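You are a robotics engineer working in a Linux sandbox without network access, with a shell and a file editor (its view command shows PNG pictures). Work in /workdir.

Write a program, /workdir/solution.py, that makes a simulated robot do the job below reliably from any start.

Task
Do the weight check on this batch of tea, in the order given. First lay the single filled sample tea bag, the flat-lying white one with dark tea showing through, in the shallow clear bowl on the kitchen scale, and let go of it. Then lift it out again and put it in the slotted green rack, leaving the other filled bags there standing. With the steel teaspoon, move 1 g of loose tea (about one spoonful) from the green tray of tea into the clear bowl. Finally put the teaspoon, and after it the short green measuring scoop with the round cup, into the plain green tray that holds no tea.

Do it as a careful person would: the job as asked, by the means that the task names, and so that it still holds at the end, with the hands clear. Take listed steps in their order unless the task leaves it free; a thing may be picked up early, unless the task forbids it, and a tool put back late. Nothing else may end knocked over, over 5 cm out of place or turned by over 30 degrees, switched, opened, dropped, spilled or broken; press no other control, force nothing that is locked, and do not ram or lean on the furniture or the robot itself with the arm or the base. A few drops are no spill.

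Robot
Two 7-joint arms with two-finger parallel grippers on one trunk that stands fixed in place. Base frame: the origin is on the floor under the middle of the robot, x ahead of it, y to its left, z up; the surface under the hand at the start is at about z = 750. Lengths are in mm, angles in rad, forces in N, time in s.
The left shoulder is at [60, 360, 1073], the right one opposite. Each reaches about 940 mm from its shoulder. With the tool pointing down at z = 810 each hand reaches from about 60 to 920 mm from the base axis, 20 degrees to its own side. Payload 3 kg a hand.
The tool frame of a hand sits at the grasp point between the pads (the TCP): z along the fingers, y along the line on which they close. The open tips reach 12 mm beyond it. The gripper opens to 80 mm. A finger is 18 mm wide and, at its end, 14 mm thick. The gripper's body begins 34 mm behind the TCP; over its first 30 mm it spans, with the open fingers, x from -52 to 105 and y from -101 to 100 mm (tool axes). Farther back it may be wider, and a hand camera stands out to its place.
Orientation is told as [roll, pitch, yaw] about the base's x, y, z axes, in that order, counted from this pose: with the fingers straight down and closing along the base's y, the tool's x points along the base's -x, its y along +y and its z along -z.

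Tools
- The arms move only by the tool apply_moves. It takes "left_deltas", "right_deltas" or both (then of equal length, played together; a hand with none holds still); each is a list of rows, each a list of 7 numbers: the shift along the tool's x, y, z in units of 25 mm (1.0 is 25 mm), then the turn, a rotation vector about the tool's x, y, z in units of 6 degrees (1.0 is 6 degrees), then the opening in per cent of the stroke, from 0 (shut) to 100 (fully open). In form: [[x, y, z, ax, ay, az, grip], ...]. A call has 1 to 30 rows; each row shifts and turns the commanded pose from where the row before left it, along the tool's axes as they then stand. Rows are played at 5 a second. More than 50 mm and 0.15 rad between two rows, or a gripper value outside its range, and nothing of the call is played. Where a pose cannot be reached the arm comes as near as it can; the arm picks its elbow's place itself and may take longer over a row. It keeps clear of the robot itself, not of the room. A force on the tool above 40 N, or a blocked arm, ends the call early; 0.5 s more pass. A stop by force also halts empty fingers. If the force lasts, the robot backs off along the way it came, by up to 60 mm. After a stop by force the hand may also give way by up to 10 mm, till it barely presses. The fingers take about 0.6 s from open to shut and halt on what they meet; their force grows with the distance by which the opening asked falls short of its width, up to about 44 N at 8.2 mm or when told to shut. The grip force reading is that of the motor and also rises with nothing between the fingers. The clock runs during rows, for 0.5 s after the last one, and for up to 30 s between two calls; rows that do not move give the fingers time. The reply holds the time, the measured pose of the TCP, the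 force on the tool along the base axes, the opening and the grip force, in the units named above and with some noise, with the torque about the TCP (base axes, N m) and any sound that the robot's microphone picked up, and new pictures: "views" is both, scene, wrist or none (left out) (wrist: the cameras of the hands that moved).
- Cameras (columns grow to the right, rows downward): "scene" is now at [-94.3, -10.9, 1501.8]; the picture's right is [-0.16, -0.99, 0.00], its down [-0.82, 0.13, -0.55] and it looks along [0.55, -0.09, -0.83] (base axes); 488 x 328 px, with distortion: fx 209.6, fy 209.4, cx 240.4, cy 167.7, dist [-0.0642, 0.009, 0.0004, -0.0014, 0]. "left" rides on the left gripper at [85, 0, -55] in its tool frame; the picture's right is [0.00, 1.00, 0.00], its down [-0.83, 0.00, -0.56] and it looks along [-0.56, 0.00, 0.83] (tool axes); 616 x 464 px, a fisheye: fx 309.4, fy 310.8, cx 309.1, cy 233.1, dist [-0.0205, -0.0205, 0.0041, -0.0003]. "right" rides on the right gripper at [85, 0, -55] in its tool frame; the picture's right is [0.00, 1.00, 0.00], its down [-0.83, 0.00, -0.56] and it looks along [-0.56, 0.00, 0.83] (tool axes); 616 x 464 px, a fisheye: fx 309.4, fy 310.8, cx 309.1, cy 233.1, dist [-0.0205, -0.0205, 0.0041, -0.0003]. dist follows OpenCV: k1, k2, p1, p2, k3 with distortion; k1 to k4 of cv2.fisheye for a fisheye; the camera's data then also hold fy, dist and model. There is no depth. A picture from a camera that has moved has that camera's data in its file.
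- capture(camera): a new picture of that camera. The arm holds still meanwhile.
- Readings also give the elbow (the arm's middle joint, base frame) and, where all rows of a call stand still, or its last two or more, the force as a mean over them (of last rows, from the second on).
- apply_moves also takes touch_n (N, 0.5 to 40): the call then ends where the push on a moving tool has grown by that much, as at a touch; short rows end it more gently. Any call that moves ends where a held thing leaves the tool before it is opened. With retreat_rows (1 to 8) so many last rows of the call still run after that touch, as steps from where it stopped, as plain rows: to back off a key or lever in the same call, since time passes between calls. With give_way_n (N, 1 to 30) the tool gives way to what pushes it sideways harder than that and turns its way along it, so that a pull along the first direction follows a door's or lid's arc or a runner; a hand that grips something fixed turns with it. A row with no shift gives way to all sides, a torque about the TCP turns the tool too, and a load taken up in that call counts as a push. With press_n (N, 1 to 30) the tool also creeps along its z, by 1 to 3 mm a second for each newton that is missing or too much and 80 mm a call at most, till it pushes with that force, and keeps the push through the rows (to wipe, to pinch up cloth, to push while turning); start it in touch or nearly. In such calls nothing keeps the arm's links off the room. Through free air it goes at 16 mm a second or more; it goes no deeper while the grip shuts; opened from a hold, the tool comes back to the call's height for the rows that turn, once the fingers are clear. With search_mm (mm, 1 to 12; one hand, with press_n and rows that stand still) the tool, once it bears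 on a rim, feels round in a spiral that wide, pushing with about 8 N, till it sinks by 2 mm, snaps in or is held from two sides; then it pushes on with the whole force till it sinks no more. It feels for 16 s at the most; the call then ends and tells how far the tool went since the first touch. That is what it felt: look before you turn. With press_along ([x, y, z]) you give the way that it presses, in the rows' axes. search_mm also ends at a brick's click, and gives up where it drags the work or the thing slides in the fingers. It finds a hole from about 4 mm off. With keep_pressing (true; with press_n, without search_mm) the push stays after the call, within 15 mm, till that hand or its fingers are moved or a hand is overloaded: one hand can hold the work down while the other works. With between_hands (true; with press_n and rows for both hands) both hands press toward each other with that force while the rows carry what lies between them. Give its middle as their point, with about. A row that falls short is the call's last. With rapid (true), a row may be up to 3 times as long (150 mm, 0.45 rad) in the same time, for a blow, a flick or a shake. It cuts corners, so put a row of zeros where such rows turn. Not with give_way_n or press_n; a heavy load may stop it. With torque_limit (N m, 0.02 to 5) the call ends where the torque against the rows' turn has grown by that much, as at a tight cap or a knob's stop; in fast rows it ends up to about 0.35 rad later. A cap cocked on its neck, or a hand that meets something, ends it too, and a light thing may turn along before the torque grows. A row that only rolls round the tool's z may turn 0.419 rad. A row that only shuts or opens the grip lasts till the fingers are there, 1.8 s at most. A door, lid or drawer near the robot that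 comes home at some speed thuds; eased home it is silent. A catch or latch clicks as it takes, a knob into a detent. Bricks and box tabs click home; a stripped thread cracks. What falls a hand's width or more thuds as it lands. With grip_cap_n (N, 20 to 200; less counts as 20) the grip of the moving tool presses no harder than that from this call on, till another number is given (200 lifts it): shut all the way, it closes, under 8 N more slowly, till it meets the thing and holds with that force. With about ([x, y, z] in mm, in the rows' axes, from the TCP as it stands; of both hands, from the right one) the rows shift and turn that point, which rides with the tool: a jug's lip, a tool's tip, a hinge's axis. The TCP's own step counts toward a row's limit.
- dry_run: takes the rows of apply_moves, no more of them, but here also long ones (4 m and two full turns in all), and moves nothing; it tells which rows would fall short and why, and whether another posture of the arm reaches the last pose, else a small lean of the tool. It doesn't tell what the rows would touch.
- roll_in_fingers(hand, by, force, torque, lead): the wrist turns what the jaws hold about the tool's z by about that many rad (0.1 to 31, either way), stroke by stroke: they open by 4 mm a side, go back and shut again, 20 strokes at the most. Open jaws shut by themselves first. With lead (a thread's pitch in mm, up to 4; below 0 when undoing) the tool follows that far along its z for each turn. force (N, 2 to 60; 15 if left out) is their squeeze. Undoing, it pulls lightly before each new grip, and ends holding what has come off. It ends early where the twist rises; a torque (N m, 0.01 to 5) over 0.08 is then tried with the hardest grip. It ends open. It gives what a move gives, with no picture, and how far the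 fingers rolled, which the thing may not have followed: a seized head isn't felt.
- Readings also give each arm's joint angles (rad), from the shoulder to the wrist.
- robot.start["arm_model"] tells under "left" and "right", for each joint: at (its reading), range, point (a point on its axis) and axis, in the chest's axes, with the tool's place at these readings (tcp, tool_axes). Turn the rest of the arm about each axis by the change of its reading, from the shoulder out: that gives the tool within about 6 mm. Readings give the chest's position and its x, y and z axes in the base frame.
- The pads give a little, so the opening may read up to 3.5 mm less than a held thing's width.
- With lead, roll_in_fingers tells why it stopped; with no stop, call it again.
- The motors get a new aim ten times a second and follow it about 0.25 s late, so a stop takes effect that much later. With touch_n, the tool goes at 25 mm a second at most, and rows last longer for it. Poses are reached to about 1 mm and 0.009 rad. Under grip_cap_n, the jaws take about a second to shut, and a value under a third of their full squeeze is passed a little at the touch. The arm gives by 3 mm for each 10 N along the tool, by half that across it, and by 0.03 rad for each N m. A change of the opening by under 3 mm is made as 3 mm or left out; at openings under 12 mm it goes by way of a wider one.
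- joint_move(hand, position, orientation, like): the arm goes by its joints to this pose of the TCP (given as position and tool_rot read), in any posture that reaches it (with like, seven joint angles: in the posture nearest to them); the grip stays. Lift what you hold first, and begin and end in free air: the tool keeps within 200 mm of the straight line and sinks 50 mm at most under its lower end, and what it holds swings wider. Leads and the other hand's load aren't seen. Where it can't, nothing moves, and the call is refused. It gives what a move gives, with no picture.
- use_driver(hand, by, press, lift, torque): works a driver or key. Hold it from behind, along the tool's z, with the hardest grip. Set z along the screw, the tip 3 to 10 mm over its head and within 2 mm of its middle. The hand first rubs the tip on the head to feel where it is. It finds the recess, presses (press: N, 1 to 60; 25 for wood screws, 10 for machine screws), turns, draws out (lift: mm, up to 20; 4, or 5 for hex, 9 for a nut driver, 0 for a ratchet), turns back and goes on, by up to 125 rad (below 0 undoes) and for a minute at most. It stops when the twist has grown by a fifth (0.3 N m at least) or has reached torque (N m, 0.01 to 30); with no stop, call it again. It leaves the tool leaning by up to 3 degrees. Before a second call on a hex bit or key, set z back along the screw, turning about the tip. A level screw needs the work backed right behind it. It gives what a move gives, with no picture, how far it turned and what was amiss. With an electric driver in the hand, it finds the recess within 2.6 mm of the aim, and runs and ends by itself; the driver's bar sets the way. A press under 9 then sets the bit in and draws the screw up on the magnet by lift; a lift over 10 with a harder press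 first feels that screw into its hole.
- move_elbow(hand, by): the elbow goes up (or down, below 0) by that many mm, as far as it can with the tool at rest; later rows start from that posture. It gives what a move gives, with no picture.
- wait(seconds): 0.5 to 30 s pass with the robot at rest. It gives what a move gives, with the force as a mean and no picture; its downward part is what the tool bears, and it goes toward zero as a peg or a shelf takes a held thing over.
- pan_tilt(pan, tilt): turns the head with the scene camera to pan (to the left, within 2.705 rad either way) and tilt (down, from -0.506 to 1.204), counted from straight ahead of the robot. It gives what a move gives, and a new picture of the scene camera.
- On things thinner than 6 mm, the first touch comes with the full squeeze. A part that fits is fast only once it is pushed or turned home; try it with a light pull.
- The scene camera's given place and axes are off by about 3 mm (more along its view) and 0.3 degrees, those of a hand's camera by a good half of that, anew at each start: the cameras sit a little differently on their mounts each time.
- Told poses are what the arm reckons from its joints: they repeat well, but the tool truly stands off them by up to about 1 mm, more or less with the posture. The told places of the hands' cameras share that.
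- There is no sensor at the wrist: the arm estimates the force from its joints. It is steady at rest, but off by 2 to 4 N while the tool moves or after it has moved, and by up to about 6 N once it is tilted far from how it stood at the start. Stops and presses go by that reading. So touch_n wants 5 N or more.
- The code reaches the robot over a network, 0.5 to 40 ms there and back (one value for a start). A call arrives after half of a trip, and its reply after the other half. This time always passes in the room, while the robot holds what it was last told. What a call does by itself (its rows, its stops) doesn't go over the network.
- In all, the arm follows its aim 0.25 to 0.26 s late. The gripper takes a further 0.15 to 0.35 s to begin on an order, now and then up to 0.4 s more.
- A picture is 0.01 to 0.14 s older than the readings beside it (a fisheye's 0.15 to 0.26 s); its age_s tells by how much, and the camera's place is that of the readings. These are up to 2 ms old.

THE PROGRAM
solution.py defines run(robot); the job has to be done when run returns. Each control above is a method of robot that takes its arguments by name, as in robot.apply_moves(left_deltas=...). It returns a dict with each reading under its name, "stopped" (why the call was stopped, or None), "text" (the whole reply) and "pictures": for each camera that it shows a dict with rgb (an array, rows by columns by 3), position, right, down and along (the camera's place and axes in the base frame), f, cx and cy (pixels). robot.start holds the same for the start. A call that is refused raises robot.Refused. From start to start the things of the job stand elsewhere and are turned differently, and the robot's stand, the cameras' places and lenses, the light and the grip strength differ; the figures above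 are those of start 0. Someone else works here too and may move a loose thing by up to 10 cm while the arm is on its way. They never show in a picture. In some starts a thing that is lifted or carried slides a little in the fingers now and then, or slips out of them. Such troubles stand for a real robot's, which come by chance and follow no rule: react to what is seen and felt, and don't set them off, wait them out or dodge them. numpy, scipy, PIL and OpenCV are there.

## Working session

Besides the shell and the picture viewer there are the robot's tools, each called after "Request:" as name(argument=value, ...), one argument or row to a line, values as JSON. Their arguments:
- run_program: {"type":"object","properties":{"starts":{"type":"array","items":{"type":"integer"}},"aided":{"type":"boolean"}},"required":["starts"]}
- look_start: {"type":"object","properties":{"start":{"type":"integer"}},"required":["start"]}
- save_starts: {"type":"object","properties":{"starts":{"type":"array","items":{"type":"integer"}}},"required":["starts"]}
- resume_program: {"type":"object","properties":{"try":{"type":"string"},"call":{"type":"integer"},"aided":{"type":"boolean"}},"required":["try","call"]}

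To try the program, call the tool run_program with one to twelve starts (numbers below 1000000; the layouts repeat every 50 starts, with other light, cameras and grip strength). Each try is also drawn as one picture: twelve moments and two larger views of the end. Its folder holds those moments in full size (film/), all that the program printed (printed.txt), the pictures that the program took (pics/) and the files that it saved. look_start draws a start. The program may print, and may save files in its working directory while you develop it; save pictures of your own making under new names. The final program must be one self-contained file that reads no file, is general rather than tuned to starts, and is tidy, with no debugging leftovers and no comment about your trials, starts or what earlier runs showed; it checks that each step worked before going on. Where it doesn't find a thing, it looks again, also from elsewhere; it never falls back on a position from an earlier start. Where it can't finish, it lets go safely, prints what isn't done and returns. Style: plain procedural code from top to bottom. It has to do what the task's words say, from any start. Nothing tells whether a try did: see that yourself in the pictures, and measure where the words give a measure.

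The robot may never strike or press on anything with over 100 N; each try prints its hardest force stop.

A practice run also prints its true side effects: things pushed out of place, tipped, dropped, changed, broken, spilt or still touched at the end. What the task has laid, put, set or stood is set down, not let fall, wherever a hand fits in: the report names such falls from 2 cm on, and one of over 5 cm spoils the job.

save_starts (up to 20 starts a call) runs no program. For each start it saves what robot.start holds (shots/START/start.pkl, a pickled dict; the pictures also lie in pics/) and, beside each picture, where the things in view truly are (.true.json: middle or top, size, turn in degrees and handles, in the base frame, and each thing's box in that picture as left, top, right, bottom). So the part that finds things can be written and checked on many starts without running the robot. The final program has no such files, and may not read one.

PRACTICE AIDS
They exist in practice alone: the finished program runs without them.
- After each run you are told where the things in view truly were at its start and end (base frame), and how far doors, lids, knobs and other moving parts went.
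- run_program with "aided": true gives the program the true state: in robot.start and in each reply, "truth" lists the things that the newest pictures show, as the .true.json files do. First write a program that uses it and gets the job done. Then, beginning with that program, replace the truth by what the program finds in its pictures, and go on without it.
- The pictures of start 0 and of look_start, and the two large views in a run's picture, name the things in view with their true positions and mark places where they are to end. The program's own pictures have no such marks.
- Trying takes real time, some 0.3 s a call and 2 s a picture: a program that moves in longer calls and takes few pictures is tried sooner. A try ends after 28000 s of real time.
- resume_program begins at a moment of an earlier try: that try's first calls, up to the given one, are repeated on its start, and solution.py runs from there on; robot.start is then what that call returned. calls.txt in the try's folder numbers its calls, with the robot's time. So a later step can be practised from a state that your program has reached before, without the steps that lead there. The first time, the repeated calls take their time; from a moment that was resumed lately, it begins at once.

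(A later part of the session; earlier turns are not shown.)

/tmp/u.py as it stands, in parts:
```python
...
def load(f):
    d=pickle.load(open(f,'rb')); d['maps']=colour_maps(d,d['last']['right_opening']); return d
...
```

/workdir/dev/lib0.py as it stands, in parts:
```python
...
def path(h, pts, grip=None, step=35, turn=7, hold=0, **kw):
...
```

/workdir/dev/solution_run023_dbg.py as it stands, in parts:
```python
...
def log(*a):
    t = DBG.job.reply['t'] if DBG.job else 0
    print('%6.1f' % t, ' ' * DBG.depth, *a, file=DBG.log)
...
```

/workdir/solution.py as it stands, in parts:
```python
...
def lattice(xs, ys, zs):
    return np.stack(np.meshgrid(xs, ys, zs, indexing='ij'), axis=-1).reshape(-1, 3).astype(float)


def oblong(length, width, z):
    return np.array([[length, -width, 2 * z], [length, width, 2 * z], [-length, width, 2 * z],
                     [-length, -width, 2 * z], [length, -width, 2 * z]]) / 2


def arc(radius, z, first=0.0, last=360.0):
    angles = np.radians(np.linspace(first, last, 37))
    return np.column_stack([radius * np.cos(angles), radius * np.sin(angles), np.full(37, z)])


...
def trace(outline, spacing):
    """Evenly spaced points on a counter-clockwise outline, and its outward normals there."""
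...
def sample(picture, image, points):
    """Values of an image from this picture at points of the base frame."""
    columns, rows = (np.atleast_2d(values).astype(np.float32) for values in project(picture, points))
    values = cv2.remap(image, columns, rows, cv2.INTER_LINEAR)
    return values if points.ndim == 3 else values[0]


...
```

```bash
cd /workdir && cat src/f_steps.py
```

```text
# ---------------------------------------------------------------- the tea bag

def park_bag(job):
    """Let a dangling bag down on the emptiest stretch of the table in front of the trays."""
    tray, around = job.things['tea tray'], lattice(range(-60, 61, 10), range(-80, 81, 10), [0])
    places = placed(tray, lattice([-220], range(0, 200, 20), [50]))
    place = min(places, key=lambda place: ground(job.things, place + around).mean())
    set_down(job, np.array([*place, tray[3], 0, 0]))


def put_in_bowl(job):
    """Lay the held bag in the bowl, turned so that there is room to take it again the way the rack needs it."""
    def can_be_taken(yaw):
        pose = np.array([*job.things['bowl'][:2], ground(job.things, job.things['bowl'][:3]), yaw])
        return any(fits(job.things, hand_for(pose, grip), grip.opening) for grip in BAG_GRIPS_FOR_RACK[:12])

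    good = {yaw for yaw in range(0, 360, 15) if can_be_taken(yaw)}
    yaws = [yaw for yaw in good if {(yaw - 15) % 360, (yaw + 15) % 360} <= good] or range(0, 360, 15)
    put_in(job, 'bowl', [(0, 0)], [job.grip.spin + yaw for yaw in yaws], (job.grip.lean,))


def lay_bag_in_bowl(job):
    locate(job, 'bowl')
    if not is_put_in(job, 'bag', 'bowl', BAG_GRIPS):
        pick_up(job, 'bag', BAG_GRIPS)
        put_in_bowl(job)


def put_bag_in_rack(job):
    """The bag is laid crosswise on the strip of floor in front of the standing bags."""
    for kind in ('rack', 'bowl'):
        locate(job, kind)
    if is_put_in(job, 'bag', 'rack', BAG_GRIPS_FOR_RACK):
        return
    pick_up(job, 'bag', BAG_GRIPS_FOR_RACK if choose_grip(job, 'bag', BAG_GRIPS_FOR_RACK) else BAG_GRIPS)
    if abs(wrap(job.grip.spin)) != 90:
        put_in_bowl(job)
        pick_up(job, 'bag', BAG_GRIPS_FOR_RACK)
    put_in(job, 'rack', [(0, -45), (0, -57), (0, -20)], (0,), (-10, -14, -18), (0, 5, 10))


# ---------------------------------------------------------------- the teaspoon

SPOON_TIP = np.array([70.0, 0.0, 7.5])
# How far the spoon may have slid, drooped and rolled in the fingers.
SLIP_FOR_SPOONING = (6.5, 10, 13.5)
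SLIP_FOR_CARRYING = (9, 25, 25)


def park_spoon(job):
    """Lay the held spoon on the table in front of the trays, pointing at them: there is room for every grip."""
    tray, height = job.things['tea tray'], job.source[2] - job.origin[2] + TABLE + 1
    lean, roll = job.source[4] + np.clip(job.droop, -10, 15), job.source[5]
    for along, yaw, beside in itertools.product((-163, -185), (0, 20, -20), (40, 80, 0, 120, 160)):
        tip = np.array([*placed(tray, [along, beside, 0]), tray[3] + yaw])
        pose = np.array([*placed(tip, -SPOON_TIP)[:2], TABLE, tip[3]])
        hand = unwound([0, 0, height, pose[3] + job.grip.spin, lean, roll])
        hand[:2] = (pose - pose_of_held(job, hand))[:2]
        if (ground(job.things, placed(pose, SPOON_OUTLINE), 15).max() == TABLE and fits(job.things, raised(hand, 4), 18)
                and fits(job.things, hand_for(pose, SPOON_GRIP), 50)):
            return set_down(job, hand)
    set_down(job, job.source)


def lies_upturned(job):
    """Seen from the side, the bend of its handle shows which way up the spoon lies."""
    pose = job.things['spoon']
    yaw = wrap(pose[3] + 90, 180)
    travel(job, hand_with_camera_at(pose[:3] + turn(yaw) @ [-130, 0, 150], yaw, -10), opening=80)
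    picture = look(job)
    return sharpen(picture, 'upturned spoon', pose)[1] > sharpen(picture, 'spoon', pose)[1] + 0.15


def turn_spoon_over(job):
    """Gripped askew, the flat handle tips onto its side in the fingers. Rolling the hand back does the rest."""
    pick_up(job, 'spoon', SPOON_TURNING_GRIPS)
    job.source = raised(job.source, 6) * [1, 1, 1, 1, 1, -1]
    park_spoon(job)


def drag_spoon(job):
    """Draw the spoon away from the containers with the shut fingers."""
    reach_for(job, 'spoon', SPOON_DRAGS)
    hand = hand_pose(job) - [45, 0, 0, 0, 0, 0]
    move_freely(job, [hand, raised(hand, 45)], step=8)


def take_spoon(job, side):
    """Pick the spoon up by its handle, with the camera over its bowl and the hand rolled to this side.

    If it lies upside down, or there is no room for that grip, it is first laid the way the grip needs it.
    """
    for _ in range(5):
        locate(job, 'spoon')
        upturned = lies_upturned(job)
        if not upturned and choose_grip(job, 'spoon', SPOON_GRIPS[side]):
            pick_up(job, 'spoon', SPOON_GRIPS[side])
            job.grip, job.tip = SPOON_GRIP, in_tool(SPOON_GRIP, SPOON_TIP)
            return
        if not choose_grip(job, 'spoon', SPOON_TURNING_GRIPS if upturned else SPOON_NECK_GRIPS):
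            drag_spoon(job)
        elif upturned:
            turn_spoon_over(job)
        else:
            pick_up(job, 'spoon', SPOON_NECK_GRIPS)
            park_spoon(job)
        side = 0
    raise Mishap('the spoon cannot be laid ready for the grip')


def spoon_hand(job, tip, yaw, tilt):
    """The hand's pose that has the spoon's tip at this place, the spoon pointing along yaw and tilted tip down."""
    angles = [yaw + 180, job.grip.lean + job.droop - tilt, 0]
    return unwound([*(tip - axes(*angles) @ job.tip), *angles])


def measure_spoon(job):
    """See over the bare table how far the empty spoon has slid, drooped and rolled in the fingers."""
    tray = job.things['tea tray']
    _, rim, weights = edge('red', SPOON_OUTLINE[np.r_[-13:0, 0:12]], 1, (0.4, 1, 1.8), (0.4, 1, 1.8))

    def slipped(slip, points):
        slide, droop, roll, swing, aside = slip
        pivot, rotation = np.array([-15, 0, 7]), turn(0, droop - 8) @ turn(swing, 0, roll) @ turn(0, 8)
        return in_tool(job.grip, (points + [slide, 0, 0] - pivot) @ rotation.T + pivot + [0, aside, 0])

    for beside in (0, 70, -50):
        carry(job, spoon_hand(job, placed(tray, [-185, beside, 72]), tray[3], 0))
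        picture, hand = look(job), hand_pose(job)

        def misfit(slip):
            return weights @ sample(picture, picture['maps']['red'], carried(hand, slipped(slip, rim)))

        def settled(roll):
            rough = min(itertools.product(range(-24, 25, 2), range(-12, 41, 4), [roll], [-roll / 8], [0]), key=misfit)
            simplex = rough + np.vstack([np.zeros(5), np.diag([1, 2, 5, 1, 1])])
            return minimize(misfit, rough, method='Nelder-Mead', options={'initial_simplex': simplex, 'xatol': 0.1})

        best = min(map(settled, (-16, 0, 16)), key=lambda result: result.fun)
        if best.fun < -0.7:
            job.tip, job.droop = slipped(best.x, SPOON_TIP), best.x[1]
            job.middle, job.load = slipped(best.x, np.zeros(3)), slipped(best.x, UNDERSIDE['spoon'])
            return best.x[:3] + [0, 0, 2.5]
    return None


def hold_spoon(job, limits):
    """Have the spoon sit well in the fingers; lay it down and take it anew if it doesn't.

    Its flat handle is held by the edges and tips over if it is held askew; the fingers then close on its thin side.
    So a spoon that lies rolled to one side is taken with the hand rolled the same way.
    """
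    side = 0
    for _ in range(5):
        if not job.held:
            take_spoon(job, side)
        slip = measure_spoon(job) if job.reply['right_opening'] > 3.8 else None
        if slip is not None and np.all(np.abs(slip) < limits):
            return
        side = 0 if slip is None else int(np.clip(round(job.source[5] / 6 - slip[2] / 20), -1, 1))
        park_spoon(job)
    raise Mishap('the spoon does not sit well in the fingers')


# ---------------------------------------------------------------- the loose tea

# The leaves fall in small clumps. One of them shades about 40 square mm of the bowl and weighs about 0.084 g.
GRAMS_PER_AREA = 0.084 / 40
WANTED_GRAMS = 1.0
# Pouring stops at the first of these amounts; a further spoonful is only fetched below the second.
ENOUGH_GRAMS = 0.87
LEAST_GRAMS = 0.8
# Heights of the spoon's tip over the table. They leave room for the spoon to droop.
CARRY_HEIGHT = 130
POUR_HEIGHT = 80
STEEPEST = 62


def shaded_area(picture, bowl):
    """Area of the bowl that the leaves cover, counted by the light they take away, so that blur doesn't matter."""
    steps = np.arange(-76, 76.1, 0.5)
    points = lattice(steps, steps, [0]).reshape(len(steps), len(steps), 3)
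    radius = np.hypot(points[..., 0], points[..., 1])
    points[..., 2] = np.interp(radius, [45, 60, 70, 79], [37, 44, 55, 70])
    light = sample(picture, picture['rgb'].mean(axis=2).astype(np.float32), points + bowl[:3])
    blank = cv2.medianBlur(cv2.morphologyEx(light, cv2.MORPH_CLOSE, np.ones((61, 61))).astype(np.uint8), 21)
    _, blobs = cv2.connectedComponents(((light < 0.75 * blank) & (radius < 72)).astype(np.uint8))
    leaves = np.isin(blobs, blobs[(light < 0.5 * blank) & (blobs > 0)])
    leaves = cv2.dilate(leaves.astype(np.uint8), np.ones((7, 7))) > 0
    bare = (~leaves & (radius < 72)).astype(np.float32)
    blank = cv2.GaussianBlur(light * bare, (0, 0), 10)[leaves] / (cv2.GaussianBlur(bare, (0, 0), 10)[leaves] + 1e-9)
    return np.sum(1 - (light[leaves] / blank) ** 2.2) / 4


def weigh_by_eye(job):
    """Grams of tea in the bowl. The spoon stays over the tea tray meanwhile."""
    tray, bowl = job.things['tea tray'], job.things['bowl']
    x, y, _ = (bowl[:3] - tray[:3]) @ turn(tray[3])
    carry(job, spoon_hand(job, placed(tray, [np.clip(x + 25, -80, 80), np.sign(y) * 50, CARRY_HEIGHT]), tray[3], -8), step=25)
    picture = look(job)
    for kind in ('bowl', 'tea tray'):
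        check_in_passing(job, picture, kind)
    return GRAMS_PER_AREA * shaded_area(picture, sharpen(picture, 'bowl', bowl)[0])


def dig(job, beside, reach):
    """Push the spoon from the middle of the tray into the far heap, this far, and lift it out level."""
    tray = job.things['tea tray']

    def at(along, height, tilt):
        return spoon_hand(job, placed(tray, [along, beside, height]), tray[3], tilt)

    carry(job, at(33, 100, 0))
    job.digs, job.laden = job.digs + 1, True
    move_freely(job, [at(33, 57, 20)])
    move_freely(job, [at(33, 21, 20)], step=12)
    move_freely(job, [at(reach, 20.5, 12), at(reach + 3, 52, 0), at(reach, 90, -8)], step=8, twist=3)
    move_freely(job, [at(reach - 40, CARRY_HEIGHT, -8)], step=22)
    check_hold(job)


def pour(job, place, spot_in_place, yaw, tilt):
    """Tilt the spoon this far with its tip over a spot of a container, and level it again."""
    def at(height, tip_tilt):
        return spoon_hand(job, placed(job.things[place], [*spot_in_place, height]), yaw, tip_tilt)

    carry(job, at(CARRY_HEIGHT, -8), step=25)
    move_freely(job, [at(POUR_HEIGHT + 10, 14), at(POUR_HEIGHT, tilt)], step=15, twist=5, rest=2)
    move_freely(job, [at(POUR_HEIGHT + 10, 14), at(CARRY_HEIGHT, -8)], step=20)
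    check_hold(job)


def empty_spoon(job):
    """Tip what is left on the spoon back into the tea tray."""
    tray, job.laden = job.things['tea tray'], False
    for yaw, along in itertools.product(range(0, -181, -30), (-30, -55)):
        hand = spoon_hand(job, placed(tray, [along, 0, POUR_HEIGHT]), tray[3] + yaw, 68)
        if fits(job.things, hand, 6) and reachable(job, hand):
            return pour(job, 'tea tray', (along, 0), tray[3] + yaw, 68)
    raise Mishap('the spoon cannot be tipped over the tea tray')


def trickle(job, grams):
    """Tilt the spoon over the bowl, a little more steeply each time, till there is enough or the spoon is empty.

    The handle tapers, so the opening tells when the spoon has slid too far in the fingers to go on.
    """
    tilt, snug = 12, job.reply['right_opening']
    for spot_in_bowl in itertools.cycle([(-5, -16), (-5, 14), (-20, 0)]):
        if grams >= ENOUGH_GRAMS or tilt >= STEEPEST or abs(job.reply['right_opening'] - snug) > 0.7:
            return grams
        tilt = min(STEEPEST, tilt + max(3, 6 * (WANTED_GRAMS - grams)) + 6 * (tilt < 30))
        pour(job, 'bowl', spot_in_bowl, job.things['tea tray'][3], tilt)
        grams = weigh_by_eye(job)


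def dose_tea(job):
    for kind in ('plain tray', 'bowl', 'tea tray'):
        locate(job, kind)
    hold_spoon(job, SLIP_FOR_SPOONING)
    grams = weigh_by_eye(job)
    while grams < LEAST_GRAMS:
        if job.digs == 15:
            raise Mishap('the spoon brings up too little tea')
        beside = (0, -30, 30)[job.digs % 3]
        dig(job, beside, min(98, (81 if grams < WANTED_GRAMS / 2 else 75) - (4 if beside else 0) + 8 * (job.digs // 3)))
        grams = trickle(job, grams)
        empty_spoon(job)
        if grams < LEAST_GRAMS:
            hold_spoon(job, SLIP_FOR_SPOONING)
    print(f'tea in the bowl: about {grams:.2f} g')


# ---------------------------------------------------------------- tidying up

def stow_spoon(job):
    if not job.held:
        locate(job, 'plain tray')
        if is_put_in(job, 'spoon', 'plain tray', SPOON_GRIPS[0]):
            return
    hold_spoon(job, SLIP_FOR_CARRYING)
    put_in(job, 'plain tray', [(x, -28) for x in range(30, -41, -10)], (180,), np.arange(-16, 21, 2) + job.droop)


def stow_scoop(job):
    locate(job, 'plain tray')
    if is_put_in(job, 'scoop', 'plain tray', SCOOP_GRIPS):
        return
    pick_up(job, 'scoop', SCOOP_GRIPS)
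    put_in(job, 'plain tray', [(-86, 0), (-76, 0), (-66, 0)], SCOOP_SPINS, job.grip.lean + np.array([0, -5, 5, -10, 10]))


# ---------------------------------------------------------------- the job

def take_stock(job):
    move_freely(job, [[400, 480, 1080, 0, 0, 0]], side='left')
    survey(job, CONTAINERS + LOOSE)
    calibrate_camera(job)


def recover(job):
    """After a mishap: note where a lost thing will have fallen, get the hand clear, and lay down what it still holds."""
    move(job, [], rest=2)
    if job.held and not holding(job):
        job.things[job.held] = pose_of_held(job, hand_pose(job))
        job.held, job.fallen = None, True
        move(job, [], opening=job.grip.opening, rest=3)
    if hand_pose(job)[2] < TABLE + 120:
        move(job, [raised(hand_pose(job), 40)], step=15)
    unwind(job)
    if job.held == 'spoon':
        if job.laden:
            empty_spoon(job)
        park_spoon(job)
    elif dangles(job):
        park_bag(job)
    elif job.held:
        set_down(job, job.source)


def persist(job, step):
    """Try a step till it has worked, starting afresh from what is seen after each mishap."""
    for attempt in range(12):
        try:
            if attempt:
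                recover(job)
            step(job)
            return True
        except (Mishap, job.robot.Refused) as mishap:
            print(f'{step.__name__}: {mishap}')
    return False


def withdraw(job):
    recover(job)
    travel(job, [450, -300, 1030, 0, 0, 0], opening=80)


def run(robot):
    job = SimpleNamespace(robot=robot, reply=robot.start, opening={'left': 80, 'right': 80}, camera_shift=np.zeros(3),
                          things={}, held=None, fallen=False, digs=0, doubts=[])
    steps = [(take_stock, 'find the things'),
             (lay_bag_in_bowl, 'lay the sample bag in the bowl'),
             (put_bag_in_rack, 'put the sample bag in the rack'),
             (dose_tea, 'spoon 1 g of tea into the bowl'),
             (stow_spoon, 'put the teaspoon in the plain tray'),
             (stow_scoop, 'put the scoop in the plain tray')]
    while steps and persist(job, steps[0][0]):
        steps.pop(0)
    persist(job, withdraw)
    print('not done: ' + '; '.join(text for _, text in steps) if steps else 'done')
```

```bash
cd /workdir && cat dev/dbg.py dev/t0.py tools/build.sh tools/sub.py tools/lg.py; cat /tmp/wb.py; ls; ls tools dev; ls runs | tail -30
```

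```text
# ---- debugging wrapper (dev only)
import pickle, sys, functools
np.set_printoptions(precision=1, suppress=True, linewidth=200)
DBG = SimpleNamespace(n=0, truth=None, job=None, log=open('log.txt', 'w', buffering=1), depth=0)
NAME={'tea tray':'tea tray','plain tray':'bright green tray','rack':'slotted rack','basket':'pink basket','bowl':'weighing bowl','bag':'sample tea bag','spoon':'teaspoon','scoop':'measuring scoop'}
def log(*a):
    t = DBG.job.reply['t'] if DBG.job else 0
    print('%6.1f' % t, ' ' * DBG.depth, *a, file=DBG.log)
def truepose(k):
    for t in DBG.truth or []:
        if t['name']==NAME[k]:
            c=np.array([*t['centre'],t.get('yaw',0)],float)
            if k in('tea tray','plain tray','rack','basket','bowl'): c[3]+=90
            if k=='bag': c[3]-=90
            if k=='rack': c[0]-=163
            if k=='scoop': c[:3]=placed(c,[-11.7,0,0])
            return c, t.get('tilt')
def look(job):
    DBG.job = job
    if abs(job.reply['right_joint angles'][2]) > 0.45:
        job.reply = job.robot.move_elbow(hand='right', by=200)
    move(job, [], rest=1)
    r = job.robot.capture(camera='right'); picture = r['pictures']['right']
    DBG.n += 1; DBG.truth = r.get('truth')
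    f = sys._getframe(1)
    picture = shifted_camera(picture, job.camera_shift)
    d = dict(picture); d['truth'] = DBG.truth; d['last'] = {k: v for k, v in job.reply.items() if k not in ('pictures', 'truth')}; d['side'] = 'right'
    d['things'] = dict(job.things); d['hand'] = hand_pose(job); d['shift'] = job.camera_shift
    pickle.dump(d, open(f'p{DBG.n:03d}_{f.f_code.co_name}.pkl', 'wb'))
    picture['maps'] = colour_maps(picture, job.reply['right_opening'])
    return picture
def fmt(v):
    if isinstance(v, SimpleNamespace): return 'job' if hasattr(v, 'robot') else 'grip(%s spin %s lean %s roll %s)' % (v.offset, v.spin, v.lean, v.roll)
    if isinstance(v, dict): return 'pic'
    if callable(v): return v.__name__
    if isinstance(v, list) and v and isinstance(v[0], SimpleNamespace): return '..'
    if isinstance(v, str) and v.startswith('stopped'): return v[:70]
    if isinstance(v, (list, range)) and len(v) > 4 or isinstance(v, np.ndarray) and v.size > 6: return '..'
    if isinstance(v, float): return '%.2f' % v
    if isinstance(v, tuple): return '(' + ' '.join(fmt(x) for x in v) + ')'
    return str(v)
def traced(name, after=None):
    fn = globals()[name]
    @functools.wraps(fn)
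    def w(job, *a, **k):
        DBG.job = job; DBG.depth += 1
        try: r = fn(job, *a, **k)
        except Exception as e:
            DBG.depth -= 1; log(name, *map(fmt, a), '!!', repr(e)[:200]); raise
        DBG.depth -= 1
        extra = after(job, r, *a) if after else ''
        if extra is not None: log(name, *map(fmt, a), '->', fmt(r), extra)
        return r
    globals()[name] = w
def _spot(job, r, pic, kind, middle, reach):
    if reach > 200: return None
    t = truepose(kind)
    if not t: return 'p%d' % DBG.n
    e = r[0] - t[0]; e[3] = wrap(e[3]); return 'p%d err %s tilt %s' % (DBG.n, e[[0, 1, 3]], t[1])
def _state(job, r, *a): return 'hand %s open %.1f f %.0f elbow %s' % (hand_pose(job), job.reply['right_opening'], job.reply['right_finger_force'], np.array(job.reply['right_elbow']).round())
def _meas(job, r, *a):
    t = truepose('spoon'); h = hand_pose(job)
    if not t or r is None: return 'p%d' % DBG.n
    return 'p%d truetilt %s mytilt %.1f open %.1f' % (DBG.n, t[1], 20 + r[1] - h[4], job.reply['right_opening'])
def _move(job, r, goals, *a):
    return None if not r else 'hand %s F %s open %.1f' % (hand_pose(job), job.reply['right_force'], job.reply['right_opening'])
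traced('spot', _spot); traced('move', _move); traced('check_in_passing', lambda j, r, *a: None)
traced('survey', lambda j, r, *a: str({k: v.round().tolist() for k, v in j.things.items()}))
traced('calibrate_camera', lambda j, r: 'shift %s bowl err %s' % (j.camera_shift, truepose('bowl') and (j.things['bowl'] - truepose('bowl')[0])[:2]))
for n in ('pick_up', 'set_down', 'recover', 'approach'): traced(n, _state)
traced('measure_spoon', _meas); traced('weigh_by_eye', lambda j, r: 'clumps %.1f p%d' % (r / GRAMS_PER_AREA / 40, DBG.n))
def _up(job, r):
    p = pickle.load(open('p%03d_lies_upturned.pkl' % DBG.n, 'rb')); p['maps'] = colour_maps(p, 80)
    t = truepose('spoon')
    return '%.2f %.2f tilt %s' % (*(sharpen(p, k, job.things['spoon'])[1] for k in ('spoon', 'upturned spoon')), t and t[1])
traced('lies_upturned', _up)
for n in ('drag_spoon', 'turn_spoon_over', 'choose_grip', 'choose_drop', 'dig', 'pour', 'park_spoon', 'persist'): traced(n)

def setup(robot):
    job = SimpleNamespace(robot=robot, reply=robot.start, opening={'left': 80, 'right': robot.start['right_opening']}, camera_shift=np.zeros(3),
                          things={}, held=None, fallen=False, digs=0, doubts=[])
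    DBG.job = job
    return job
def side_views(job):
    pose = job.things['spoon']
    for side in (90, -90):
        for lean in (-10,):
            yaw = pose[3] + side
            hand = unwound(hand_with_camera_at(pose[:3] + turn(yaw) @ [-130, 0, 150], yaw, lean))
            log('side view', hand, within_reach(hand))
            travel(job, hand, opening=80); look(job)
#!/bin/bash
# build.sh [dbg] [extra files]
cd /workdir; cat src/[a-f]_*.py > solution.py
if [ "$1" = dbg ]; then shift; cat dev/dbg.py "$@" >> solution.py; fi
python3 -m py_compile solution.py && wc -l solution.py
def sub(f,*pairs):
    s=open(f).read()
    for a,b in pairs:
        assert s.count(a)>=1,(f,a)
        s=s.replace(a,b)
    open(f,'w').write(s)
def cut(f,a,b,new):
    s=open(f).read(); i=s.index(a); j=s.index(b,i); open(f,'w').write(s[:i]+new+s[j:])
# compact log: lg.py dir [regex to keep]
import sys,re
keep=sys.argv[2] if len(sys.argv)>2 else 'dig|measure|!!|recover|set_down|pick_up|check_in|park_spoon|calib|force on the tool passed|blocked|spot pic spoon.* 130'
for d in sys.argv[1].split(','):
    print('==',d); cur=[];tilt=None
    for l in open(f'runs/{d}/log.txt'):
        m=re.search(r'pour bowl \(.*\) \S+ (\S+) ->',l)
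        if m: tilt=float(m[1]); continue
        m=re.search(r'clumps (\S+)',l)
        if m: cur.append(('%.0f:'%tilt if tilt else '')+m[1]); tilt=None; continue
        if re.search(keep,l):
            if cur: print('         ',' '.join(cur)); cur=[]
            l=re.sub(r' elbow \[.*','',l.rstrip()); l=re.sub(r'\s+',' ',l).replace('-> None ','').replace('[ ','[')
            if 'spot pic' in l: l=re.sub(r'pic (\w+( \w+)?) \[.*?\]',r'\1',l)
            print(l[:170])
    if cur: print('         ',' '.join(cur))
import sys,pickle,glob,numpy as np
sys.path.insert(0,'/workdir')
from solution import *
seen={}
for d in sorted(glob.glob('/workdir/runs/0[123]*')):
    if glob.glob(d+'/p002_survey.pkl') and glob.glob(d+'/p008*.pkl'): seen[int(d.split('start')[1])]=d
for n,d in sorted(seen.items()):
    p=pickle.load(open(d+'/p002_survey.pkl','rb')); T={t['name']:np.array(t['centre']) for t in p['truth']}
    rgb=cv2.GaussianBlur(p['rgb'].astype(np.float32),(0,0),0.6)+4
    red,blue=np.log(rgb[...,0]/rgb[...,1]),np.log(rgb[...,2]/rgb[...,1]); light=rgb.max(2)
    def at(P): return '%5.2f %5.2f %3.0f'%tuple(np.median(sample(p,m,P)) for m in(red,blue,light))
    b=T['weighing bowl']; k=T['pink basket']
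    m=(np.abs(red)<0.25)&(np.abs(blue)<0.25)&(light>110)&(light<250); m[400:]=False
    print('%3d'%n,'bowl',at(arc(65,0)+[b[0],b[1],800]),'| hand %5.2f %5.2f'%(np.median(red[440:460,280:340]),np.median(blue[440:460,280:340])),'| neutral %5.2f %5.2f'%(np.median(red[m]),np.median(blue[m])),'| pink',at(trace(oblong(306,130,0),6)[0]+[k[0],k[1],823]),'| red',at(lattice(range(-200,-160,5),range(-40,60,10),[0])+[b[0],b[1],750]))
__pycache__
dev
log.txt
pics
runs
shots
solution.py
src
start0
tools
view
dev:
dbg.py
e1.py
e10.py
e2.py
e3.py
e4.py
e5.py
e6.py
e7.py
e8.py
e9.py
lib0.py
scale.py
solution_run023_dbg.py
state4.pkl
t0.py
t1.py
t2.py
t3.py
t4.py
t5.py

tools:
brief.py
build.sh
cam.py
cnt.py
cov.py
cs.py
disp.py
dump.py
ev.py
fin.py
jt.py
lg.py
maps.py
mc.py
mc2.py
mont.py
mv.py
mv2.py
pk.py
plan.py
rect.py
rim.py
roll.py
sp.py
sub.py
tray.py
vt.py
vt2.py
026_start64
026_start66
026_start67
026_start68
026_start69
027_start55
027_start57
027_start58
027_start64
027_start68
027_start69
028_start58
029_start58
030_start58
031_start4
032_start4
033_start4
034_start4
035_start100
035_start101
035_start102
035_start103
035_start104
035_start105
035_start106
035_start12
035_start58
035_start68
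035_start69
035_start9
```

```bash
cd /workdir && cat > /tmp/wb.py <<'EOF'
import sys,pickle,glob,numpy as np
sys.path.insert(0,'/workdir')
from solution import *
seen={}
for d in sorted(glob.glob('/workdir/runs/0[123]*')):
    if glob.glob(d+'/p002_survey.pkl') and glob.glob(d+'/p008*.pkl'): seen[int(d.split('start')[1])]=d
for n,d in sorted(seen.items()):
    ps=[pickle.load(open(f,'rb')) for f in sorted(glob.glob(d+'/p00[1-5]_survey.pkl'))]
    T={t['name']:np.array(t['centre']) for p in ps for t in (p['truth'] or [])}
    if 'pink basket' not in T: continue
    def chan(p):
        rgb=cv2.GaussianBlur(p['rgb'].astype(np.float32),(0,0),0.6)+4
        return np.log(rgb[...,0]/rgb[...,1]),np.log(rgb[...,2]/rgb[...,1]),rgb.max(2)
    def at(p,P): return '%5.2f %5.2f %3.0f'%tuple(np.median(sample(p,m,P)) for m in chan(p))
    b=T['weighing bowl']; k=T['pink basket']
    out=[]
    for p in ps:
        red,blue,light=chan(p)
        m=(np.abs(red)<0.25)&(np.abs(blue)<0.25)&(light>110)&(light<250); m[400:]=False
        out.append('%5.2f %5.2f'%(np.median(red[m]),np.median(blue[m])))
    p=ps[1]
    print('%3d'%n,'bowl',at(p,arc(65,0)+[b[0],b[1],800]),'| n',' , '.join(out[:3]),'| pink',at(p,trace(oblong(306,130,0),6)[0]+[k[0],k[1],823]),'| red',at(ps[0],lattice(range(-190,-150,5),range(-40,60,10),[0])+[b[0],b[1],750]))
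EOF
python3 /tmp/wb.py
```

```text
  0 bowl -0.00  0.05 192 | n  0.03  0.02 ,  0.02  0.03 , -0.02  0.03 | pink  0.32  0.14 201 | red  0.50 -0.03 121
  1 bowl  0.01  0.04 168 | n  0.04  0.02 ,  0.03  0.03 , -0.01  0.02 | pink  0.34  0.12 157 | red  0.62  0.03 116
  2 bowl  0.04  0.03 169 | n  0.04  0.02 ,  0.04  0.02 ,  0.01  0.02 | pink  0.37  0.10 148 | red  0.63  0.03 124
  3 bowl  0.04  0.03 179 | n  0.04  0.02 ,  0.04  0.02 ,  0.02  0.01 | pink  0.37  0.10 173 | red -0.32 -0.87 138
  4 bowl  0.02  0.03 185 | n  0.00  0.01 ,  0.00  0.02 , -0.01  0.01 | pink  0.32  0.12 197 | red  0.61  0.01 113
  5 bowl  0.05  0.03 168 | n  0.03  0.02 ,  0.04  0.02 ,  0.02  0.01 | pink  0.34  0.11 163 | red  0.68  0.04 131
  6 bowl -0.04  0.05 176 | n -0.01  0.04 , -0.02  0.04 , -0.06  0.05 | pink  0.29  0.14 163 | red  0.54  0.04 126
  7 bowl  0.03  0.04 174 | n  0.05  0.03 ,  0.03  0.03 ,  0.01  0.03 | pink  0.35  0.13 172 | red  0.43  0.01 121
  8 bowl  0.04  0.04 158 | n  0.05  0.03 ,  0.04  0.03 ,  0.02  0.02 | pink  0.37  0.12 150 | red  0.58  0.02 113
  9 bowl  0.07  0.01 171 | n  0.07  0.00 ,  0.07  0.00 ,  0.05  0.00 | pink  0.46  0.08 139 | red  0.65  0.00 132
 10 bowl  0.03  0.02 163 | n  0.06  0.02 ,  0.04  0.02 ,  0.02  0.01 | pink  0.33  0.12 169 | red  0.47  0.01 144
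 11 bowl -0.03  0.06 163 | n -0.01  0.05 , -0.02  0.06 , -0.06  0.06 | pink  0.28  0.15 156 | red  0.43  0.02 115
 12 bowl  0.02  0.05 179 | n  0.04  0.03 ,  0.03  0.03 ,  0.00  0.03 | pink  0.34  0.13 179 | red  0.65  0.05 144
 13 bowl  0.04  0.05 181 | n  0.05  0.02 ,  0.05  0.03 ,  0.02  0.02 | pink  0.34  0.12 179 | red  0.66  0.04 136
 14 bowl  0.05  0.04 206 | n  0.08  0.04 ,  0.06  0.04 ,  0.03  0.04 | pink  0.35  0.13 210 | red  0.50  0.03 133
 15 bowl  0.08  0.01 180 | n  0.06 -0.00 ,  0.06 -0.00 ,  0.05 -0.00 | pink  0.39  0.11 202 | red  0.68 -0.00 135
 16 bowl  0.02  0.02 201 | n  0.02  0.01 ,  0.01  0.02 , -0.00  0.00 | pink  0.34  0.09 184 | red  0.32 -0.42 142
 17 bowl  0.05  0.01 171 | n  0.06 -0.00 ,  0.06 -0.00 ,  0.03 -0.01 | pink  0.39  0.06 158 | red  0.60  0.00 117
 18 bowl  0.04  0.02 197 | n  0.02  0.01 ,  0.03  0.01 ,  0.01 -0.00 | pink  0.34  0.10 201 | red  0.59  0.00 147
 19 bowl  0.03  0.03 169 | n  0.01  0.02 ,  0.02  0.02 , -0.01  0.01 | pink  0.31  0.10 173 | red  0.63  0.03 127
 50 bowl  0.05  0.03 170 | n  0.07  0.01 ,  0.06  0.02 ,  0.03  0.01 | pink  0.39  0.12 170 | red  0.48 -0.24 132
 51 bowl  0.02  0.05 210 | n  0.05  0.02 ,  0.05  0.03 , -0.00  0.03 | pink  0.33  0.12 207 | red  0.64  0.04 136
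 52 bowl  0.03  0.05 189 | n  0.04  0.03 ,  0.04  0.04 ,  0.00  0.03 | pink  0.33  0.14 192 | red  0.63  0.05 134
 53 bowl  0.06  0.01 179 | n  0.06  0.00 ,  0.05  0.00 ,  0.03  0.00 | pink  0.38  0.07 173 | red -0.31 -0.96 148
 54 bowl  0.05  0.03 169 | n  0.04  0.02 ,  0.03  0.03 ,  0.02  0.03 | pink  0.35  0.11 166 | red  0.64  0.02 121
 55 bowl  0.07  0.00 188 | n  0.05 -0.01 ,  0.05 -0.01 ,  0.04 -0.01 | pink  0.37  0.08 188 | red  0.70 -0.00 144
 56 bowl  0.02  0.03 217 | n  0.05  0.02 ,  0.03  0.02 , -0.01  0.02 | pink  0.32  0.12 227 | red  0.59  0.03 162
 57 bowl  0.06  0.02 178 | n  0.06  0.01 ,  0.05  0.01 ,  0.04  0.01 | pink  0.40  0.10 175 | red  0.48 -0.01 147
 58 bowl -0.00  0.08 198 | n  0.04  0.06 ,  0.03  0.06 , -0.02  0.07 | pink  0.31  0.16 200 | red  0.56  0.08 136
 59 bowl  0.05  0.03 163 | n  0.06  0.02 ,  0.05  0.02 ,  0.03  0.02 | pink  0.36  0.13 176 | red  0.64  0.02 115
 60 bowl  0.04  0.05 136 | n  0.07  0.04 ,  0.05  0.04 ,  0.02  0.04 | pink  0.36  0.15 137 | red  0.48  0.04 115
 61 bowl  0.01  0.05 154 | n  0.03  0.05 ,  0.01  0.05 , -0.01  0.05 | pink  0.33  0.14 152 | red  0.21 -0.32 121
 62 bowl  0.00  0.03 179 | n  0.01  0.02 ,  0.01  0.02 , -0.02  0.02 | pink  0.33  0.13 184 | red  0.64  0.04 122
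 63 bowl  0.00  0.04 173 | n  0.01  0.02 ,  0.01  0.02 , -0.02  0.01 | pink  0.31  0.12 167 | red  0.62  0.03 126
 64 bowl -0.02  0.07 168 | n  0.03  0.05 ,  0.01  0.06 , -0.04  0.06 | pink  0.30  0.15 160 | red  0.43  0.05 127
 65 bowl  0.07 -0.00 211 | n  0.05 -0.01 ,  0.06 -0.01 ,  0.04 -0.01 | pink  0.38  0.05 180 | red  0.66 -0.01 160
 66 bowl  0.02  0.04 162 | n  0.03  0.04 ,  0.02  0.04 , -0.00  0.04 | pink  0.35  0.14 159 | red  0.39 -0.12 124
 67 bowl -0.00  0.04 146 | n  0.04  0.03 ,  0.02  0.03 , -0.01  0.03 | pink  0.33  0.13 151 | red  0.56  0.04 110
 68 bowl  0.01  0.04 166 | n  0.01  0.03 ,  0.01  0.03 , -0.01  0.03 | pink  0.33  0.12 175 | red  0.57  0.04 132
 69 bowl  0.02  0.07 178 | n  0.01  0.05 ,  0.01  0.05 , -0.02  0.05 | pink  0.31  0.15 186 | red  0.61  0.06 131
100 bowl  0.04  0.03 169 | n  0.07  0.01 ,  0.05  0.02 ,  0.03  0.01 | pink  0.38  0.13 178 | red  0.44 -0.16 118
101 bowl  0.05 -0.00 203 | n  0.06 -0.02 ,  0.05 -0.01 ,  0.03 -0.03 | pink  0.36  0.09 210 | red  0.66 -0.02 140
102 bowl  0.02  0.04 184 | n  0.03  0.03 ,  0.03  0.03 , -0.00  0.03 | pink  0.33  0.12 192 | red  0.62  0.03 121
103 bowl  0.02  0.05 184 | n  0.04  0.04 ,  0.03  0.04 , -0.00  0.04 | pink  0.32  0.13 176 | red -0.29 -0.84 151
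104 bowl  0.07  0.04 186 | n  0.06  0.03 ,  0.05  0.03 ,  0.04  0.03 | pink  0.38  0.14 189 | red  0.67  0.03 130
105 bowl  0.12  0.00 168 | n  0.10 -0.01 ,  0.10 -0.01 ,  0.08 -0.01 | pink  0.43  0.11 178 | red  0.74  0.00 135
106 bowl  0.06  0.02 189 | n  0.06  0.00 ,  0.06  0.01 ,  0.04 -0.00 | pink  0.38  0.10 193 | red  0.64 -0.00 137
```

```bash
cd /workdir && cat tools/ev.py; nproc
```

```text
# ev.py kind glob... : evaluate spot on saved pictures with truth
import sys,pickle,glob,numpy as np
from multiprocessing import Pool
exec(''.join(open(f).read() for f in sorted(glob.glob('src/[a-f]_*.py'))))
np.set_printoptions(precision=1,suppress=True,linewidth=200)
NAME={'tea tray':'tea tray','plain tray':'bright green tray','rack':'slotted rack','basket':'pink basket','bowl':'weighing bowl','bag':'sample tea bag','spoon':'teaspoon','scoop':'measuring scoop'}
def truepose(tr,k):
    for t in tr or []:
        if t['name']==NAME[k]:
            c=np.array([*t['centre'],t.get('yaw',0)],float)
            if k in('tea tray','plain tray','rack','basket','bowl'): c[3]+=90
            if k=='bag': c[3]-=90
            if k=='rack': c[0]-=163
            if k=='scoop': c[:3]=placed(c,[-11.7,0,0])
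            return c
kind=sys.argv[1]
def one(f):
    p=pickle.load(open(f,'rb')); 
    if 'things' not in p: return None
    p['maps']=colour_maps(p,p['last']['right_opening'])
    job=SimpleNamespace(things=p['things'])
    t=truepose(p['truth'],kind)
    pose,s=spot(job,p,kind,p['position']+[40,0,0],260)
    ok=t is not None and np.hypot(*(pose-t)[:2])<15
    return f,ok,s,(np.array([*(pose-t)[:2],wrap(pose[3]-t[3])]) if ok else pose),t
if __name__=='__main__':
    fs=[f for g in sys.argv[2:] for f in sorted(glob.glob(g))]
    R=[r for r in Pool(8).map(one,fs) if r]
    good=[r for r in R if r[1]]; bad=[r for r in R if not r[1]]
    print(len(good),'true; lowest:')
    for r in sorted(good,key=lambda r:r[2])[:12]: print('  ',r[0],'%.2f'%r[2],r[3],r[4])
    print('largest errors')
    for r in sorted([r for r in good if r[2]>-0.1],key=lambda r:-np.hypot(*r[3][:2])-abs(r[3][2])/3)[:5]: print('  ',r[0],'%.2f'%r[2],r[3],r[4])
    print(len(bad),'false; highest:')
    for r in sorted(bad,key=lambda r:-r[2])[:8]: print('  ',r[0],'%.2f'%r[2],r[3],r[4])
2
```

```bash
cd /workdir && cat > /tmp/wb2.py <<'EOF'
import sys,pickle,glob,numpy as np,cv2
for n in range(20):
    s=pickle.load(open(f'/workdir/shots/{n}/start.pkl','rb')); p=s['pictures']['right']
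    rgb=cv2.GaussianBlur(p['rgb'].astype(np.float32),(0,0),0.6)+4
    red,blue,light=np.log(rgb[...,0]/rgb[...,1]),np.log(rgb[...,2]/rgb[...,1]),rgb.max(2)
    m=(np.abs(red)<0.25)&(np.abs(blue)<0.25)&(light>110)&(light<250)
    print(n,m.sum(),'%.3f %.3f'%(np.median(red[m]),np.median(blue[m])),s['right_position'])
EOF
python3 /tmp/wb2.py; ls runs/035_start101/pics | head -3; cat runs/035_start101/printed.txt | head
```

```text
0 101962 0.004 0.017 [614.5, -289.0, 1030.9]
1 83071 -0.006 0.018 [551.9, -354.0, 1083.9]
2 81849 0.013 0.017 [622.9, -310.6, 1078.6]
3 116762 0.030 -0.001 [574.6, -312.4, 1120.7]
4 108538 -0.006 -0.001 [564.4, -364.1, 1134.7]
5 86625 0.012 0.010 [459.2, -374.4, 1123.7]
6 75573 -0.056 0.041 [503.8, -257.1, 1073.4]
7 98168 0.020 0.017 [505.7, -376.0, 1132.0]
8 76264 0.031 0.026 [568.9, -393.9, 1048.9]
9 80333 0.057 -0.004 [540.9, -273.0, 1029.6]
10 98876 0.020 0.005 [477.1, -298.4, 1135.6]
11 123225 -0.043 0.038 [592.3, -300.4, 1111.1]
12 74796 0.009 0.023 [500.8, -365.5, 1095.2]
13 66188 0.017 0.014 [493.0, -255.7, 1054.9]
14 99080 0.035 0.033 [519.3, -271.7, 1043.0]
15 88222 0.052 -0.012 [556.9, -405.1, 1109.4]
16 93333 0.001 -0.002 [455.4, -350.7, 1082.0]
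17 78172 0.037 -0.010 [556.0, -303.1, 1045.3]
18 98818 0.017 -0.013 [496.9, -388.3, 1121.9]
19 96383 -0.004 0.008 [575.8, -344.1, 1098.1]
000_left.json
000_left.png
000_right.json
take_stock: the basket cannot be found
take_stock: the basket cannot be found
take_stock: the basket cannot be found
take_stock: the basket cannot be found
take_stock: the basket cannot be found
take_stock: the basket cannot be found
take_stock: the basket cannot be found
take_stock: the basket cannot be found
take_stock: the basket cannot be found
take_stock: the basket cannot be found
```

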